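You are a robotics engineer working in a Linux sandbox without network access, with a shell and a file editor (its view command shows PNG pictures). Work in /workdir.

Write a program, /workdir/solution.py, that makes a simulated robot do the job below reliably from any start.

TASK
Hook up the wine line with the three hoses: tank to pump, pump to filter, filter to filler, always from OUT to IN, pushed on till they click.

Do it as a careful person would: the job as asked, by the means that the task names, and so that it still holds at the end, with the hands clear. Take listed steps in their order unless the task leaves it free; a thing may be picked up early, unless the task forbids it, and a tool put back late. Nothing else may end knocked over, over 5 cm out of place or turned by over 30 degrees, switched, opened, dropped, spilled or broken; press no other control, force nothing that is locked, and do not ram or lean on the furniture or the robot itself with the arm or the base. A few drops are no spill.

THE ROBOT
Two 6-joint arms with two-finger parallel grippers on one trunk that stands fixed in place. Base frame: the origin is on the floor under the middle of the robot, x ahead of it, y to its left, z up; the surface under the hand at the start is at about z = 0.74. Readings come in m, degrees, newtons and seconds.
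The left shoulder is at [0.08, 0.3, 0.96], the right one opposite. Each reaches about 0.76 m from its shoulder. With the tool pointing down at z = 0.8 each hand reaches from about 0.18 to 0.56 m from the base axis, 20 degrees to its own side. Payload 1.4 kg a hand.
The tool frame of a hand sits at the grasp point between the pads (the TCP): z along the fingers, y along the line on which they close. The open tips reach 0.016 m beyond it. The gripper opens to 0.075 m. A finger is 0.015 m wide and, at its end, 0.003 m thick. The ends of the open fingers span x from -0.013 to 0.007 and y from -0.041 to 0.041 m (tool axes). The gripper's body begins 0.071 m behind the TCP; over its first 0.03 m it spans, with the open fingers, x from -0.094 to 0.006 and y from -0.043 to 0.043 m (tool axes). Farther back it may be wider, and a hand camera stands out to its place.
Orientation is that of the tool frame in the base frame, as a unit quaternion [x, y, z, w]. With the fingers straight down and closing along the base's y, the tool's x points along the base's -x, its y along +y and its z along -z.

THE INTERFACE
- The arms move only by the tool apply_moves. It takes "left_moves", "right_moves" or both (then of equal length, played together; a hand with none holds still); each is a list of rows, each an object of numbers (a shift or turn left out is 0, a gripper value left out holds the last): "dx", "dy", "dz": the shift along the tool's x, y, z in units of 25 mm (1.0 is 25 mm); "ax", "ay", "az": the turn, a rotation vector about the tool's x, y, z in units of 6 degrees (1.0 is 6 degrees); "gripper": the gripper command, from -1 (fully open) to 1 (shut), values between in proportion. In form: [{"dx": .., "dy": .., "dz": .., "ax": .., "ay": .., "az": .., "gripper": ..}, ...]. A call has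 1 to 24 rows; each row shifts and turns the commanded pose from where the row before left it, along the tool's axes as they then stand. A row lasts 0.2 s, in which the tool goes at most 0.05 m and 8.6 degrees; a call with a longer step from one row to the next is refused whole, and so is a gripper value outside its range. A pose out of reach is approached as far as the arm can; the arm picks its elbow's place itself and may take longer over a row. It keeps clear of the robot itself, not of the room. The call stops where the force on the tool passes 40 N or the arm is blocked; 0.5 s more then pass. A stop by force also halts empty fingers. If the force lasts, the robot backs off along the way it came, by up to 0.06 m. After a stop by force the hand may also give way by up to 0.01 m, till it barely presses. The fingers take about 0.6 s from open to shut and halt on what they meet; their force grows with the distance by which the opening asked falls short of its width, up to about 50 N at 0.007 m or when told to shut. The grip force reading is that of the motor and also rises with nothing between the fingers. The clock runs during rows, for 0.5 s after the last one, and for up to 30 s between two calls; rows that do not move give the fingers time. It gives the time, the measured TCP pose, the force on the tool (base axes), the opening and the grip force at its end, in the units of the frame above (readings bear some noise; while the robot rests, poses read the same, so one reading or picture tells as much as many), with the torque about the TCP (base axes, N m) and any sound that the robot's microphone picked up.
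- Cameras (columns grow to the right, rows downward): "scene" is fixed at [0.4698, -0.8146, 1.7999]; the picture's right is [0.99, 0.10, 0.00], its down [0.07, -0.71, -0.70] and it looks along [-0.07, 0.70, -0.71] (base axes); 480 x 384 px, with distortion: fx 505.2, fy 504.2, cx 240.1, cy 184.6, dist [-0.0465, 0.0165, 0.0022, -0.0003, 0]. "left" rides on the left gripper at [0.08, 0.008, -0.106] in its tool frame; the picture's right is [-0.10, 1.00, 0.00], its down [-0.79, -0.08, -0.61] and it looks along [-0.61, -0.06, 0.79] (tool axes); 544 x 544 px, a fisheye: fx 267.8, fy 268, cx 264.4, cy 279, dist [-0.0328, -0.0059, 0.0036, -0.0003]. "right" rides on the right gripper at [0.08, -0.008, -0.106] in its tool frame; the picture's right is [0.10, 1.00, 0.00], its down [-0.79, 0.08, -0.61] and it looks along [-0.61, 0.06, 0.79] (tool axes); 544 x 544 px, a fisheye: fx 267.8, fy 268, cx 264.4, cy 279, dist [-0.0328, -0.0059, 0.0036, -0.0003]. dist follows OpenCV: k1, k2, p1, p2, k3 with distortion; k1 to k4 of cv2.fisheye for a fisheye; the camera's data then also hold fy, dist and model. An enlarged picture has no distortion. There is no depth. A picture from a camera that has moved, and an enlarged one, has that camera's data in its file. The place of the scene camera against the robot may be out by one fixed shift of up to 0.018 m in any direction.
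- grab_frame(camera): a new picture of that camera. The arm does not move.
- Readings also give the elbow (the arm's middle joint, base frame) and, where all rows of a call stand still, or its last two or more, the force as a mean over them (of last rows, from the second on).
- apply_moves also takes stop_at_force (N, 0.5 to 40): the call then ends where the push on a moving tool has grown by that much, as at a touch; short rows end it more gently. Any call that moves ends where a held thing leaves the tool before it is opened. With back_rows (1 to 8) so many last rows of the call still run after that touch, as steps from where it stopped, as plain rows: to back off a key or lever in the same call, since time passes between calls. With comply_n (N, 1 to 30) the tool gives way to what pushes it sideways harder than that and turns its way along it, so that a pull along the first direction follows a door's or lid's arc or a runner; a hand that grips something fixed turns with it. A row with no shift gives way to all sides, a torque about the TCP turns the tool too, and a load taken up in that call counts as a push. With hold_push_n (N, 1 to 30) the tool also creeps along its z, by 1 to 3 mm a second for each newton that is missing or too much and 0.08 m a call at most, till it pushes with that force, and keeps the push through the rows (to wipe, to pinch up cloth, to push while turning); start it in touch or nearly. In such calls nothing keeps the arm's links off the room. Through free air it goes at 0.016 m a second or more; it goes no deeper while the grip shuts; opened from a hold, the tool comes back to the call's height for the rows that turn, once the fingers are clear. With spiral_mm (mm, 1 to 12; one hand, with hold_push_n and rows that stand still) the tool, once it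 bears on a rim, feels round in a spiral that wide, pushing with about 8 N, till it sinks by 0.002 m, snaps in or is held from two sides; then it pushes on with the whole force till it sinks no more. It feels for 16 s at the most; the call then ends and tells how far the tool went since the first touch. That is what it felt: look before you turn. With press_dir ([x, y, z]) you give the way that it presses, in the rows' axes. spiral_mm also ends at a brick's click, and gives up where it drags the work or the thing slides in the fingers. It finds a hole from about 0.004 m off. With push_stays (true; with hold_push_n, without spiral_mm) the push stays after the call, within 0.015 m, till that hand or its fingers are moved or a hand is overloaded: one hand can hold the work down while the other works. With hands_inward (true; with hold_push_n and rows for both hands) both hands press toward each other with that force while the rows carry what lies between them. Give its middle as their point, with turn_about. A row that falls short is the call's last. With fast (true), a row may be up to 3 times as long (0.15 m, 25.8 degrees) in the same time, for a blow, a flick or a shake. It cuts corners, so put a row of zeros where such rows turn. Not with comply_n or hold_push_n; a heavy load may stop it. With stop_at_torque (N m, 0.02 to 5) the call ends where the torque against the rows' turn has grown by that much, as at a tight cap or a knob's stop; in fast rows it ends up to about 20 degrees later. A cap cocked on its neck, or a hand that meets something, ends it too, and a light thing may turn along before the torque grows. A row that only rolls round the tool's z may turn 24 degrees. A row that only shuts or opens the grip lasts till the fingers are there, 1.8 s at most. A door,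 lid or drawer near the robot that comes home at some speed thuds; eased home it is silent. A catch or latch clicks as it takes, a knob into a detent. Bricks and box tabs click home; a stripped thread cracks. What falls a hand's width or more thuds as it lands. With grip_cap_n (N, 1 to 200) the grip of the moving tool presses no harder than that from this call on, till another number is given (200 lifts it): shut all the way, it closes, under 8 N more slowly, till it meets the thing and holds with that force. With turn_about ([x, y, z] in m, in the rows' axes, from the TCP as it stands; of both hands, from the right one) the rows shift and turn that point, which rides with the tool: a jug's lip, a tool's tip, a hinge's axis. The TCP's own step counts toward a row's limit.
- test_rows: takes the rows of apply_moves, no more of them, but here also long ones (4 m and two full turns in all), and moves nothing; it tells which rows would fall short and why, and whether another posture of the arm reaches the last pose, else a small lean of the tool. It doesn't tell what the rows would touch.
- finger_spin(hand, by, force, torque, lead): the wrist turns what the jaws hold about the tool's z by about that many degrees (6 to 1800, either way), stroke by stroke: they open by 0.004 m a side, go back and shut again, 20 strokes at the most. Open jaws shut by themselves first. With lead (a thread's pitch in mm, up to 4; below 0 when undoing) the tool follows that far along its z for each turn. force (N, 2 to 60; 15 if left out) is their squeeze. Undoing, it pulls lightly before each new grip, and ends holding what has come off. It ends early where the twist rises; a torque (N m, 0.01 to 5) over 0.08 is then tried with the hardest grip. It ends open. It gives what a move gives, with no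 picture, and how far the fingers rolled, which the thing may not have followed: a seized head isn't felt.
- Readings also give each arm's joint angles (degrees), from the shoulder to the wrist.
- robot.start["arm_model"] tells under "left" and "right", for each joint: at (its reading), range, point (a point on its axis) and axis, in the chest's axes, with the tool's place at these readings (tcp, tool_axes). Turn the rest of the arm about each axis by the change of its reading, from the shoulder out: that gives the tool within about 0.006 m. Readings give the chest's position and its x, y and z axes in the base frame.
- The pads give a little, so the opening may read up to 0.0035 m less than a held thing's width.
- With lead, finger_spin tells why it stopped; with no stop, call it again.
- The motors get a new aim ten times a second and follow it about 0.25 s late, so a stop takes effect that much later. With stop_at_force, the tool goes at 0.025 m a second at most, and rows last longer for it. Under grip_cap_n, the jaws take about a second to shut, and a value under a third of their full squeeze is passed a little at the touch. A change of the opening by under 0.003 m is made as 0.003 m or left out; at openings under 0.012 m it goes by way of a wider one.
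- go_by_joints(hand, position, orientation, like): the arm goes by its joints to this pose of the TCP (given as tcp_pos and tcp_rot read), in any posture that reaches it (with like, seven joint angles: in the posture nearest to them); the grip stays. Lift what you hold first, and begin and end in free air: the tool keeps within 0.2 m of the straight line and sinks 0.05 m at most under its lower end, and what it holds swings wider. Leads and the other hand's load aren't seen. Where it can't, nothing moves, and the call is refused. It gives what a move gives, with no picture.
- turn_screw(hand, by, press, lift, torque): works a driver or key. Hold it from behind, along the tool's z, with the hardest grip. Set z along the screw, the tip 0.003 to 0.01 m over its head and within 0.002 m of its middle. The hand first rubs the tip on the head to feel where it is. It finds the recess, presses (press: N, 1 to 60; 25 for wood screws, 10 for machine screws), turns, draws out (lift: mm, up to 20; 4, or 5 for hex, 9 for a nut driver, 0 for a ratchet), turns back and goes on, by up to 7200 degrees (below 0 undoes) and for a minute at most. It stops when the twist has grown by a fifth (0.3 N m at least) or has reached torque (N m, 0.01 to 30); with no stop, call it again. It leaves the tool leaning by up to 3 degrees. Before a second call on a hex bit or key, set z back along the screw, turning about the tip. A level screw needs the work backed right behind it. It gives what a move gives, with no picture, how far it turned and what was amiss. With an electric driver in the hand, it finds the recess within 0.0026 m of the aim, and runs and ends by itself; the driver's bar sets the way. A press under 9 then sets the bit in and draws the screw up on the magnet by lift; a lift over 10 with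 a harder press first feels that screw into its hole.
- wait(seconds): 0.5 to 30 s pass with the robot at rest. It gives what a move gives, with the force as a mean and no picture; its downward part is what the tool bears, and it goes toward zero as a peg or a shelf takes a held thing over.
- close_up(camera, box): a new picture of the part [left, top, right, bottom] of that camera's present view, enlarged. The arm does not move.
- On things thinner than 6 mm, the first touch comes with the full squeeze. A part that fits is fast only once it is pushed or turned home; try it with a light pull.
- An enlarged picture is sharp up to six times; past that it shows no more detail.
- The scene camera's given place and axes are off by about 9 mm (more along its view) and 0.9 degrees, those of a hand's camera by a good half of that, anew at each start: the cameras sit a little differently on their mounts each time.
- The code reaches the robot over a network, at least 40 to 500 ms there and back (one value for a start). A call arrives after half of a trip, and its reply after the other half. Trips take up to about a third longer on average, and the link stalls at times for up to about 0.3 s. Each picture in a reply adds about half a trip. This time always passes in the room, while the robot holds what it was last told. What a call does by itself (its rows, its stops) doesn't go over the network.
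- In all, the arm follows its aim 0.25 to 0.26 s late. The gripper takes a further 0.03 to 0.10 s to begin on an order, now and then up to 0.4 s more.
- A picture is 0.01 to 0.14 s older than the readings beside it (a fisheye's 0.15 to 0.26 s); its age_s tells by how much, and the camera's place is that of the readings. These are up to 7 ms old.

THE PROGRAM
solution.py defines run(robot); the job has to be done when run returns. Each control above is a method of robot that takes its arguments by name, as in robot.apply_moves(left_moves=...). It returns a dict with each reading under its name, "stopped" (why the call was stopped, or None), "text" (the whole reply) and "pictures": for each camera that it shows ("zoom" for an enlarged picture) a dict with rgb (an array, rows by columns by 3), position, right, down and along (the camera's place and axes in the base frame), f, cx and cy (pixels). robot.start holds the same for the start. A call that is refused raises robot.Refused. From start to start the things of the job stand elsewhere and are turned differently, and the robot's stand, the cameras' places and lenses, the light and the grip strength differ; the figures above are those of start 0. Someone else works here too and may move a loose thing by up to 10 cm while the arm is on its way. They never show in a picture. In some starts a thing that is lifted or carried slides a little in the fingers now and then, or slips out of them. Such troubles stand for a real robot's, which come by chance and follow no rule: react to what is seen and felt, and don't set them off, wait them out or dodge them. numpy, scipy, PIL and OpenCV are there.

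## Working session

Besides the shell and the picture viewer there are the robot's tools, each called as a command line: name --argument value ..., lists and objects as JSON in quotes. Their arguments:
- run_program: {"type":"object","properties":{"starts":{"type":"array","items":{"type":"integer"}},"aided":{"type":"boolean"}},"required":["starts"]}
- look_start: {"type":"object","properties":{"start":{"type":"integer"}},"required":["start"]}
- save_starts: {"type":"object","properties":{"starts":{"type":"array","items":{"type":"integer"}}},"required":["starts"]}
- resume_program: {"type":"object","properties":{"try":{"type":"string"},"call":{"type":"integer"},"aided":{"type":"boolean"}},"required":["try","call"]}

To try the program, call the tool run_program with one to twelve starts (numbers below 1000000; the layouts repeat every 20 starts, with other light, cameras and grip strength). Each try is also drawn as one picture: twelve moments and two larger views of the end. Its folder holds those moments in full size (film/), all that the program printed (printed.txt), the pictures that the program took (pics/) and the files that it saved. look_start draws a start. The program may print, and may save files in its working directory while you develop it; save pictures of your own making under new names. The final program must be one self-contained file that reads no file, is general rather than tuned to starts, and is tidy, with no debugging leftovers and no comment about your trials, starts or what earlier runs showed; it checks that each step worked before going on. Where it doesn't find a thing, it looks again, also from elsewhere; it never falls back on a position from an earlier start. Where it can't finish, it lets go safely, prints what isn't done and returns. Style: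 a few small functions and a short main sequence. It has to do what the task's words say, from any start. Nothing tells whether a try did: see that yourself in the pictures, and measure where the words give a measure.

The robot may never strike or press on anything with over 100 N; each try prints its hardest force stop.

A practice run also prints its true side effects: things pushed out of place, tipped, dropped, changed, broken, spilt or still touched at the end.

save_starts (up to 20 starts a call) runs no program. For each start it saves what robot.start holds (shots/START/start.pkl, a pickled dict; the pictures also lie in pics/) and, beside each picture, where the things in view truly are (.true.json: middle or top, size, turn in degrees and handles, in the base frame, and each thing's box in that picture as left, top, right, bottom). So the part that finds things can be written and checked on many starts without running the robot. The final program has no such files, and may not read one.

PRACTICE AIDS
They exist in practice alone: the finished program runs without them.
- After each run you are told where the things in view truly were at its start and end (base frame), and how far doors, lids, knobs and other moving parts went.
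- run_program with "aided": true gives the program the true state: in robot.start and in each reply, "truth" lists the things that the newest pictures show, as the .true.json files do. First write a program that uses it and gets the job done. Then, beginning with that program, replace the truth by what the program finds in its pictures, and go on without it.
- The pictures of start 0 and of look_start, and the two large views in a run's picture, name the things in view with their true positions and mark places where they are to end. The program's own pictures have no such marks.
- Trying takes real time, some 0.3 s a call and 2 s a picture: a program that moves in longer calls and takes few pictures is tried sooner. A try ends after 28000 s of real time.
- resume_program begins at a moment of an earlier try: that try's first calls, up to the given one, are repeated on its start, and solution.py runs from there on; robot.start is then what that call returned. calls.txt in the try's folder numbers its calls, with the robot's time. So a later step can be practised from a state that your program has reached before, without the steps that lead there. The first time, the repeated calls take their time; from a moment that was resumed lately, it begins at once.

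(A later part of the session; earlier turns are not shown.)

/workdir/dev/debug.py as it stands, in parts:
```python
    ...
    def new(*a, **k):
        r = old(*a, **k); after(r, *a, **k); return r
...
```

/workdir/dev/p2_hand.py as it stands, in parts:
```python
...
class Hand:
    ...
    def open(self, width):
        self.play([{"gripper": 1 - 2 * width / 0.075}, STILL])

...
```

View /tmp/m2.png

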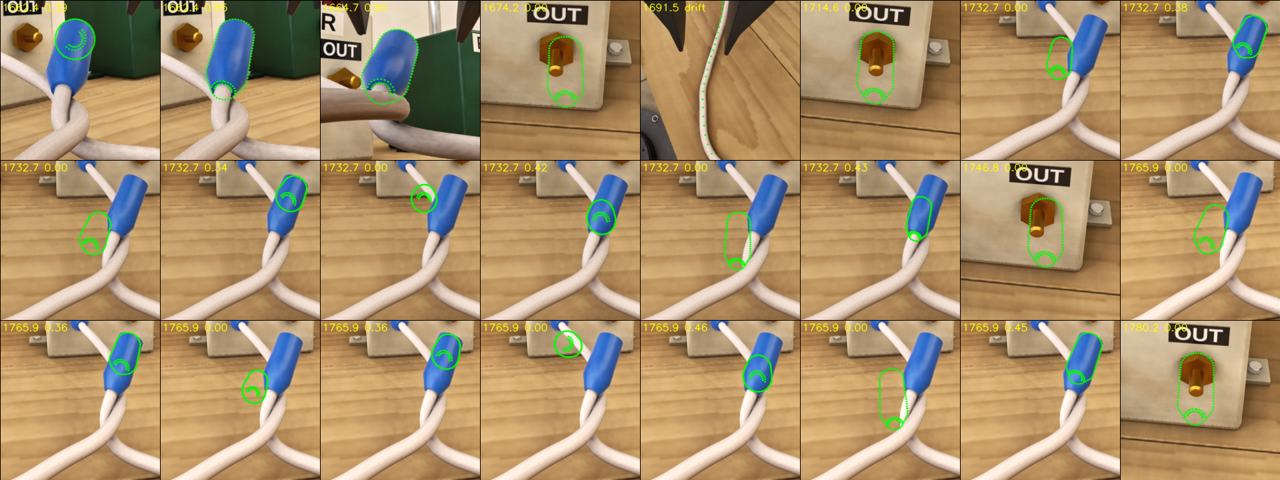

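run_program --starts '[62,82,74,94,66,68,88,99,24,27,29,31]'

```text
start 62: the program ran to its end; ended at 969 s after 515 calls; force stops 0; side effects: none; picture: runs/038_start62/film.png
truly, at the start (base frame, m): wine hose middle [0.316, 0.308, 0.747]; hose coupling middle [0.39, 0.426, 0.749], turned -68.0 degrees; hose coupling middle [0.45, 0.27, 0.75], turned -70.0 degrees; wine hose middle [0.369, 0.186, 0.745]; hose coupling middle [0.508, 0.197, 0.749], turned -123.0 degrees; hose coupling middle [0.416, 0.054, 0.749], turned -122.0 degrees; wine hose middle [0.341, -0.097, 0.745]; hose coupling middle [0.481, -0.086, 0.749], turned -123.0 degrees; hose coupling middle [0.389, -0.229, 0.749], turned -123.0 degrees
truly, at the end (base frame, m): wine hose middle [0.434, 0.301, 0.769]; hose coupling middle [0.535, 0.42, 0.79], turned -90.0 degrees; hose coupling middle [0.535, 0.182, 0.79], turned -90.0 degrees; wine hose middle [0.432, 0.141, 0.765]; hose coupling middle [0.535, 0.248, 0.79], turned -90.0 degrees; hose coupling middle [0.535, 0.028, 0.79], turned -91.0 degrees; wine hose middle [0.427, -0.124, 0.766]; hose coupling middle [0.535, -0.038, 0.79], turned -89.0 degrees; hose coupling middle [0.535, -0.21, 0.79], turned -90.0 degrees
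[449.8] PUMP OUT: the fingers do not get round the coupling
[964.5] The line is hooked up.
[969.1] real 1329

start 82: the program ran to its end; ended at 938 s after 536 calls; force stops 0; side effects: none; picture: runs/038_start82/film.png
truly, at the start (base frame, m): wine hose middle [0.316, 0.308, 0.747]; hose coupling middle [0.39, 0.426, 0.749], turned -68.0 degrees; hose coupling middle [0.45, 0.27, 0.75], turned -70.0 degrees; wine hose middle [0.369, 0.186, 0.745]; hose coupling middle [0.508, 0.197, 0.749], turned -123.0 degrees; hose coupling middle [0.416, 0.054, 0.749], turned -122.0 degrees; wine hose middle [0.341, -0.097, 0.745]; hose coupling middle [0.481, -0.086, 0.749], turned -123.0 degrees; hose coupling middle [0.389, -0.229, 0.749], turned -123.0 degrees
truly, at the end (base frame, m): wine hose middle [0.434, 0.301, 0.769]; hose coupling middle [0.535, 0.42, 0.79], turned -90.0 degrees; hose coupling middle [0.535, 0.182, 0.79], turned -90.0 degrees; wine hose middle [0.432, 0.141, 0.764]; hose coupling middle [0.535, 0.248, 0.79], turned -90.0 degrees; hose coupling middle [0.535, 0.028, 0.79], turned -91.0 degrees; wine hose middle [0.427, -0.125, 0.766]; hose coupling middle [0.535, -0.038, 0.79], turned -89.0 degrees; hose coupling middle [0.535, -0.21, 0.79], turned -90.0 degrees
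[933.6] The line is hooked up.
[937.9] real 1317

start 74: the program ran to its end; ended at 972 s after 526 calls; force stops 0; side effects: none; picture: runs/038_start74/film.png
truly, at the start (base frame, m): wine hose middle [0.42, 0.328, 0.745]; hose coupling middle [0.554, 0.367, 0.749], turned -111.0 degrees; hose coupling middle [0.493, 0.208, 0.749], turned -111.0 degrees; wine hose middle [0.375, 0.009, 0.745]; hose coupling middle [0.515, 0.013, 0.749], turned -126.0 degrees; hose coupling middle [0.416, -0.125, 0.749], turned -126.0 degrees; wine hose middle [0.276, -0.295, 0.743]; hose coupling middle [0.378, -0.2, 0.749], turned -84.0 degrees; hose coupling middle [0.396, -0.367, 0.749], turned -84.0 degrees
truly, at the end (base frame, m): wine hose middle [0.434, 0.151, 0.768]; hose coupling middle [0.535, 0.27, 0.79], turned -90.0 degrees; hose coupling middle [0.535, 0.032, 0.79], turned -90.0 degrees; wine hose middle [0.433, -0.011, 0.764]; hose coupling middle [0.535, 0.098, 0.79], turned -90.0 degrees; hose coupling middle [0.535, -0.122, 0.79], turned -90.0 degrees; wine hose middle [0.427, -0.273, 0.766]; hose coupling middle [0.535, -0.188, 0.79], turned -90.0 degrees; hose coupling middle [0.535, -0.36, 0.79], turned -90.0 degrees
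[968.2] The line is hooked up.
[972.2] real 1340

start 94: the program ran to its end; ended at 111 s after 43 calls; force stops 0; side effects: none; picture: runs/038_start94/film.png
truly, at the start (base frame, m): wine hose middle [0.42, 0.328, 0.745]; hose coupling middle [0.554, 0.367, 0.749], turned -111.0 degrees; hose coupling middle [0.493, 0.208, 0.749], turned -111.0 degrees; wine hose middle [0.375, 0.009, 0.745]; hose coupling middle [0.515, 0.013, 0.749], turned -126.0 degrees; hose coupling middle [0.416, -0.125, 0.749], turned -126.0 degrees; wine hose middle [0.276, -0.295, 0.743]; hose coupling middle [0.378, -0.2, 0.749], turned -84.0 degrees; hose coupling middle [0.396, -0.367, 0.749], turned -84.0 degrees
truly, at the end (base frame, m): wine hose middle [0.42, 0.328, 0.745]; hose coupling middle [0.554, 0.367, 0.749], turned -111.0 degrees; hose coupling middle [0.493, 0.208, 0.749], turned -111.0 degrees; wine hose middle [0.375, 0.009, 0.745]; hose coupling middle [0.515, 0.013, 0.749], turned -126.0 degrees; hose coupling middle [0.416, -0.125, 0.749], turned -126.0 degrees; wine hose middle [0.276, -0.295, 0.743]; hose coupling middle [0.378, -0.2, 0.749], turned -84.0 degrees; hose coupling middle [0.396, -0.367, 0.749], turned -84.0 degrees
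[99.2] The line is not hooked up: cannot find PUMP
[110.9] real 266

start 66: the program ran to its end; ended at 103 s after 43 calls; force stops 0; side effects: none; picture: runs/038_start66/film.png
truly, at the start (base frame, m): wine hose middle [0.284, 0.198, 0.744]; hose coupling middle [0.392, 0.286, 0.749], turned -88.0 degrees; hose coupling middle [0.398, 0.117, 0.749], turned -88.0 degrees; wine hose middle [0.346, 0.102, 0.747]; hose coupling middle [0.487, 0.125, 0.749], turned -117.0 degrees; hose coupling middle [0.402, -0.024, 0.749], turned -117.0 degrees; wine hose middle [0.429, -0.181, 0.745]; hose coupling middle [0.497, -0.058, 0.749], turned -66.0 degrees; hose coupling middle [0.565, -0.214, 0.749], turned -66.0 degrees
truly, at the end (base frame, m): wine hose middle [0.284, 0.198, 0.744]; hose coupling middle [0.392, 0.286, 0.749], turned -88.0 degrees; hose coupling middle [0.398, 0.117, 0.749], turned -88.0 degrees; wine hose middle [0.346, 0.102, 0.747]; hose coupling middle [0.487, 0.125, 0.749], turned -117.0 degrees; hose coupling middle [0.402, -0.024, 0.749], turned -117.0 degrees; wine hose middle [0.429, -0.181, 0.745]; hose coupling middle [0.497, -0.058, 0.749], turned -66.0 degrees; hose coupling middle [0.565, -0.214, 0.749], turned -66.0 degrees
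[91.9] The line is not hooked up: cannot find PUMP
[102.9] real 276

start 68: the program ran to its end; ended at 883 s after 536 calls; force stops 0; side effects: none; picture: runs/038_start68/film.png
truly, at the start (base frame, m): wine hose middle [0.258, 0.138, 0.745]; hose coupling middle [0.358, 0.235, 0.749], turned -83.0 degrees; hose coupling middle [0.379, 0.066, 0.749], turned -83.0 degrees; wine hose middle [0.317, -0.01, 0.745]; hose coupling middle [0.463, 0.017, 0.749], turned -122.0 degrees; hose coupling middle [0.374, -0.128, 0.749], turned -122.0 degrees; wine hose middle [0.311, -0.367, 0.745]; hose coupling middle [0.354, -0.234, 0.749], turned -55.0 degrees; hose coupling middle [0.452, -0.373, 0.749], turned -55.0 degrees
truly, at the end (base frame, m): wine hose middle [0.385, 0.101, 0.765]; hose coupling middle [0.485, 0.22, 0.79], turned -90.0 degrees; hose coupling middle [0.485, -0.018, 0.79], turned -91.0 degrees; wine hose middle [0.382, -0.072, 0.767]; hose coupling middle [0.485, 0.048, 0.79], turned -90.0 degrees; hose coupling middle [0.485, -0.172, 0.79], turned -90.0 degrees; wine hose middle [0.377, -0.323, 0.766]; hose coupling middle [0.485, -0.238, 0.79], turned -90.0 degrees; hose coupling middle [0.485, -0.41, 0.79], turned -90.0 degrees
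[880.0] The line is hooked up.
[882.6] real 1254

start 88: the program ran to its end; ended at 110 s after 43 calls; force stops 0; side effects: none; picture: runs/038_start88/film.png
truly, at the start (base frame, m): wine hose middle [0.258, 0.138, 0.745]; hose coupling middle [0.358, 0.235, 0.749], turned -83.0 degrees; hose coupling middle [0.379, 0.066, 0.749], turned -83.0 degrees; wine hose middle [0.317, -0.01, 0.745]; hose coupling middle [0.463, 0.017, 0.749], turned -122.0 degrees; hose coupling middle [0.374, -0.128, 0.749], turned -122.0 degrees; wine hose middle [0.311, -0.367, 0.745]; hose coupling middle [0.354, -0.234, 0.749], turned -55.0 degrees; hose coupling middle [0.452, -0.373, 0.749], turned -55.0 degrees
truly, at the end (base frame, m): wine hose middle [0.258, 0.138, 0.745]; hose coupling middle [0.358, 0.235, 0.749], turned -83.0 degrees; hose coupling middle [0.379, 0.066, 0.749], turned -83.0 degrees; wine hose middle [0.317, -0.01, 0.745]; hose coupling middle [0.463, 0.017, 0.749], turned -122.0 degrees; hose coupling middle [0.374, -0.128, 0.749], turned -122.0 degrees; wine hose middle [0.311, -0.367, 0.745]; hose coupling middle [0.354, -0.234, 0.749], turned -55.0 degrees; hose coupling middle [0.452, -0.373, 0.749], turned -55.0 degrees
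[98.4] The line is not hooked up: cannot find FILLER
[110.2] real 269

start 99: the program ran to its end; ended at 1047 s after 616 calls; force stops 0; side effects: none; picture: runs/038_start99/film.png
truly, at the start (base frame, m): wine hose middle [0.264, 0.166, 0.745]; hose coupling middle [0.367, 0.261, 0.749], turned -85.0 degrees; hose coupling middle [0.382, 0.091, 0.749], turned -85.0 degrees; wine hose middle [0.312, -0.1, 0.746]; hose coupling middle [0.435, -0.021, 0.749], turned -91.0 degrees; hose coupling middle [0.41, -0.188, 0.751], turned -89.0 degrees; wine hose middle [0.297, -0.258, 0.748]; hose coupling middle [0.429, -0.234, 0.749], turned -121.0 degrees; hose coupling middle [0.358, -0.39, 0.749], turned -122.0 degrees
truly, at the end (base frame, m): wine hose middle [0.385, 0.152, 0.765]; hose coupling middle [0.485, 0.27, 0.79], turned -90.0 degrees; hose coupling middle [0.485, 0.032, 0.79], turned -90.0 degrees; wine hose middle [0.382, -0.017, 0.766]; hose coupling middle [0.485, 0.098, 0.79], turned -89.0 degrees; hose coupling middle [0.485, -0.122, 0.79], turned -90.0 degrees; wine hose middle [0.377, -0.273, 0.767]; hose coupling middle [0.485, -0.188, 0.79], turned -90.0 degrees; hose coupling middle [0.485, -0.36, 0.79], turned -90.0 degrees
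[507.0] FILTER IN: the fingers do not get round the coupling
[1043.5] The line is hooked up.
[1046.6] real 1440

start 24: the program ran to its end; ended at 740 s after 429 calls; force stops 0; side effects: none; picture: runs/038_start24/film.png
truly, at the start (base frame, m): wine hose middle [0.347, 0.216, 0.745]; hose coupling middle [0.448, 0.313, 0.749], turned -83.0 degrees; hose coupling middle [0.468, 0.145, 0.749], turned -83.0 degrees; wine hose middle [0.394, 0.012, 0.745]; hose coupling middle [0.497, 0.107, 0.749], turned -84.0 degrees; hose coupling middle [0.514, -0.063, 0.749], turned -84.0 degrees; wine hose middle [0.37, -0.307, 0.745]; hose coupling middle [0.483, -0.224, 0.749], turned -91.0 degrees; hose coupling middle [0.48, -0.394, 0.749], turned -91.0 degrees
truly, at the end (base frame, m): wine hose middle [0.434, 0.151, 0.768]; hose coupling middle [0.535, 0.27, 0.79], turned -90.0 degrees; hose coupling middle [0.535, 0.032, 0.79], turned -91.0 degrees; wine hose middle [0.433, -0.01, 0.765]; hose coupling middle [0.535, 0.098, 0.79], turned -90.0 degrees; hose coupling middle [0.535, -0.122, 0.79], turned -90.0 degrees; wine hose middle [0.427, -0.273, 0.766]; hose coupling middle [0.535, -0.188, 0.79], turned -90.0 degrees; hose coupling middle [0.535, -0.36, 0.79], turned -90.0 degrees
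[735.8] The line is hooked up.
[739.4] real 1030

start 27: the program ran to its end; ended at 878 s after 495 calls; force stops 0; side effects: none; picture: runs/038_start27/film.png
truly, at the start (base frame, m): wine hose middle [0.238, 0.355, 0.744]; hose coupling middle [0.362, 0.419, 0.749], turned -100.0 degrees; hose coupling middle [0.333, 0.252, 0.749], turned -100.0 degrees; wine hose middle [0.283, 0.086, 0.745]; hose coupling middle [0.395, 0.17, 0.749], turned -90.0 degrees; hose coupling middle [0.394, 0.0, 0.749], turned -90.0 degrees; wine hose middle [0.278, -0.133, 0.745]; hose coupling middle [0.415, -0.103, 0.749], turned -115.0 degrees; hose coupling middle [0.344, -0.257, 0.749], turned -115.0 degrees
truly, at the end (base frame, m): wine hose middle [0.385, 0.301, 0.765]; hose coupling middle [0.485, 0.42, 0.79], turned -90.0 degrees; hose coupling middle [0.485, 0.182, 0.79], turned -90.0 degrees; wine hose middle [0.382, 0.139, 0.767]; hose coupling middle [0.485, 0.248, 0.79], turned -90.0 degrees; hose coupling middle [0.485, 0.028, 0.79], turned -91.0 degrees; wine hose middle [0.377, -0.123, 0.766]; hose coupling middle [0.485, -0.038, 0.79], turned -89.0 degrees; hose coupling middle [0.485, -0.21, 0.79], turned -90.0 degrees
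[356.9] PUMP OUT: the left hand was stopped: stopped in row 5 (left hand): the held thing left the tool; the commanded pose is now the measured one
[873.8] The line is hooked up.
[877.7] real 1227

start 29: the program ran to its end; ended at 719 s after 480 calls; force stops 0; side effects: none; picture: runs/038_start29/film.png
truly, at the start (base frame, m): wine hose middle [0.271, 0.273, 0.745]; hose coupling middle [0.369, 0.373, 0.749], turned -82.0 degrees; hose coupling middle [0.394, 0.205, 0.749], turned -82.0 degrees; wine hose middle [0.289, 0.038, 0.745]; hose coupling middle [0.385, 0.139, 0.749], turned -81.0 degrees; hose coupling middle [0.412, -0.029, 0.749], turned -81.0 degrees; wine hose middle [0.29, -0.17, 0.745]; hose coupling middle [0.429, -0.157, 0.749], turned -122.0 degrees; hose coupling middle [0.339, -0.301, 0.749], turned -122.0 degrees
truly, at the end (base frame, m): wine hose middle [0.385, 0.251, 0.765]; hose coupling middle [0.485, 0.37, 0.79], turned -90.0 degrees; hose coupling middle [0.485, 0.132, 0.79], turned -90.0 degrees; wine hose middle [0.382, 0.089, 0.768]; hose coupling middle [0.485, 0.198, 0.79], turned -90.0 degrees; hose coupling middle [0.485, -0.022, 0.79], turned -90.0 degrees; wine hose middle [0.377, -0.173, 0.767]; hose coupling middle [0.485, -0.088, 0.79], turned -90.0 degrees; hose coupling middle [0.484, -0.26, 0.79], turned -89.0 degrees
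[715.9] The line is hooked up.
[719.0] real 1077

start 31: the program ran to its end; ended at 694 s after 453 calls; force stops 0; side effects: none; picture: runs/038_start31/film.png
truly, at the start (base frame, m): wine hose middle [0.297, 0.211, 0.744]; hose coupling middle [0.415, 0.287, 0.749], turned -95.0 degrees; hose coupling middle [0.401, 0.117, 0.749], turned -95.0 degrees; wine hose middle [0.312, -0.057, 0.745]; hose coupling middle [0.404, 0.048, 0.749], turned -79.0 degrees; hose coupling middle [0.437, -0.119, 0.749], turned -79.0 degrees; wine hose middle [0.365, -0.273, 0.745]; hose coupling middle [0.48, -0.193, 0.749], turned -93.0 degrees; hose coupling middle [0.472, -0.363, 0.749], turned -93.0 degrees
truly, at the end (base frame, m): wine hose middle [0.435, 0.152, 0.765]; hose coupling middle [0.535, 0.27, 0.79], turned -90.0 degrees; hose coupling middle [0.535, 0.032, 0.79], turned -91.0 degrees; wine hose middle [0.432, -0.011, 0.767]; hose coupling middle [0.535, 0.098, 0.79], turned -91.0 degrees; hose coupling middle [0.535, -0.122, 0.79], turned -90.0 degrees; wine hose middle [0.427, -0.273, 0.766]; hose coupling middle [0.535, -0.188, 0.79], turned -89.0 degrees; hose coupling middle [0.535, -0.36, 0.79], turned -90.0 degrees
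[691.2] The line is hooked up.
[694.3] real 1035
```

```bash
cd /workdir; for s in 94 66 88; do echo == $s; grep "fronts\|mount" runs/038_start$s/log.txt | sed -E 's/, \[[^]]*\], \[[^]]*\]\)/)/g' | tr -d '\n' | sed 's/  fronts//g' | cut -c1-700; echo; done; python3 - <<'E'
from PIL import Image
import glob
im=Image.new('RGB',(380*4,380*3//1))
for r,s in enumerate((94,66,88)):
    fs=sorted(glob.glob(f'/workdir/runs/038_start{s}/pics/*_zoom.png'))[-12:]
    for k in range(4):
        a=Image.open(fs[k]); im.paste(a.crop((0,90,544,400)).resize((380,216)),(380*k,216*r))
im.crop((0,0,1520,648)).save('/tmp/m2.png')
E
```

```text
== 94
mount left [ 73.8   3.8 -97.9]mount right [  72.3  -11.9 -106.1] [('TANK', 0.88)] [('PUMP', 0.82)] [('FILTER', 0.94), ('PUMP', 0.89)] [('FILLER', 0.91)] [] [('TANK', 0.91), ('PUMP', 0.84)] [('FILTER', 0.96), ('FILLER', 0.76)] [('FILLER', 0.91)] [('TANK', 0.88), ('PUMP', 0.81)] [('FILTER', 0.91)] [('PUMP', 0.89)] [('FILTER', 0.92)]

== 66
mount left [  84.3    9.5 -103. ]mount right [  75.8   -9.8 -103.2] [('TANK', 0.93)] [('PUMP', 0.86)] [('FILTER', 0.94)] [('FILLER', 0.9)] [] [('TANK', 0.97), ('PUMP', 0.87)] [('FILLER', 0.92), ('FILTER', 0.96)] [] [('TANK', 0.97), ('PUMP', 0.86)] [('FILTER', 0.96)] [('PUMP', 0.89)] [('FILLER', 0.91), ('FILTER', 0.92)]

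== 88
mount left [  89.     3.3 -105.9]mount right [  69.3   -5.5 -102.8] [('TANK', 0.99)] [('PUMP', 0.99), ('TANK', 0.59)] [('PUMP', 0.91), ('FILTER', 0.77)] [('FILLER', 0.9), ('FILTER', 0.79)] [] [('TANK', 0.98)] [('FILTER', 0.97)] [('FILLER', 0.88)] [('TANK', 0.98)] [('PUMP', 0.98), ('FILTER', 0.98)] [('PUMP', 0.91)] [('FILTER', 0.84)]
```

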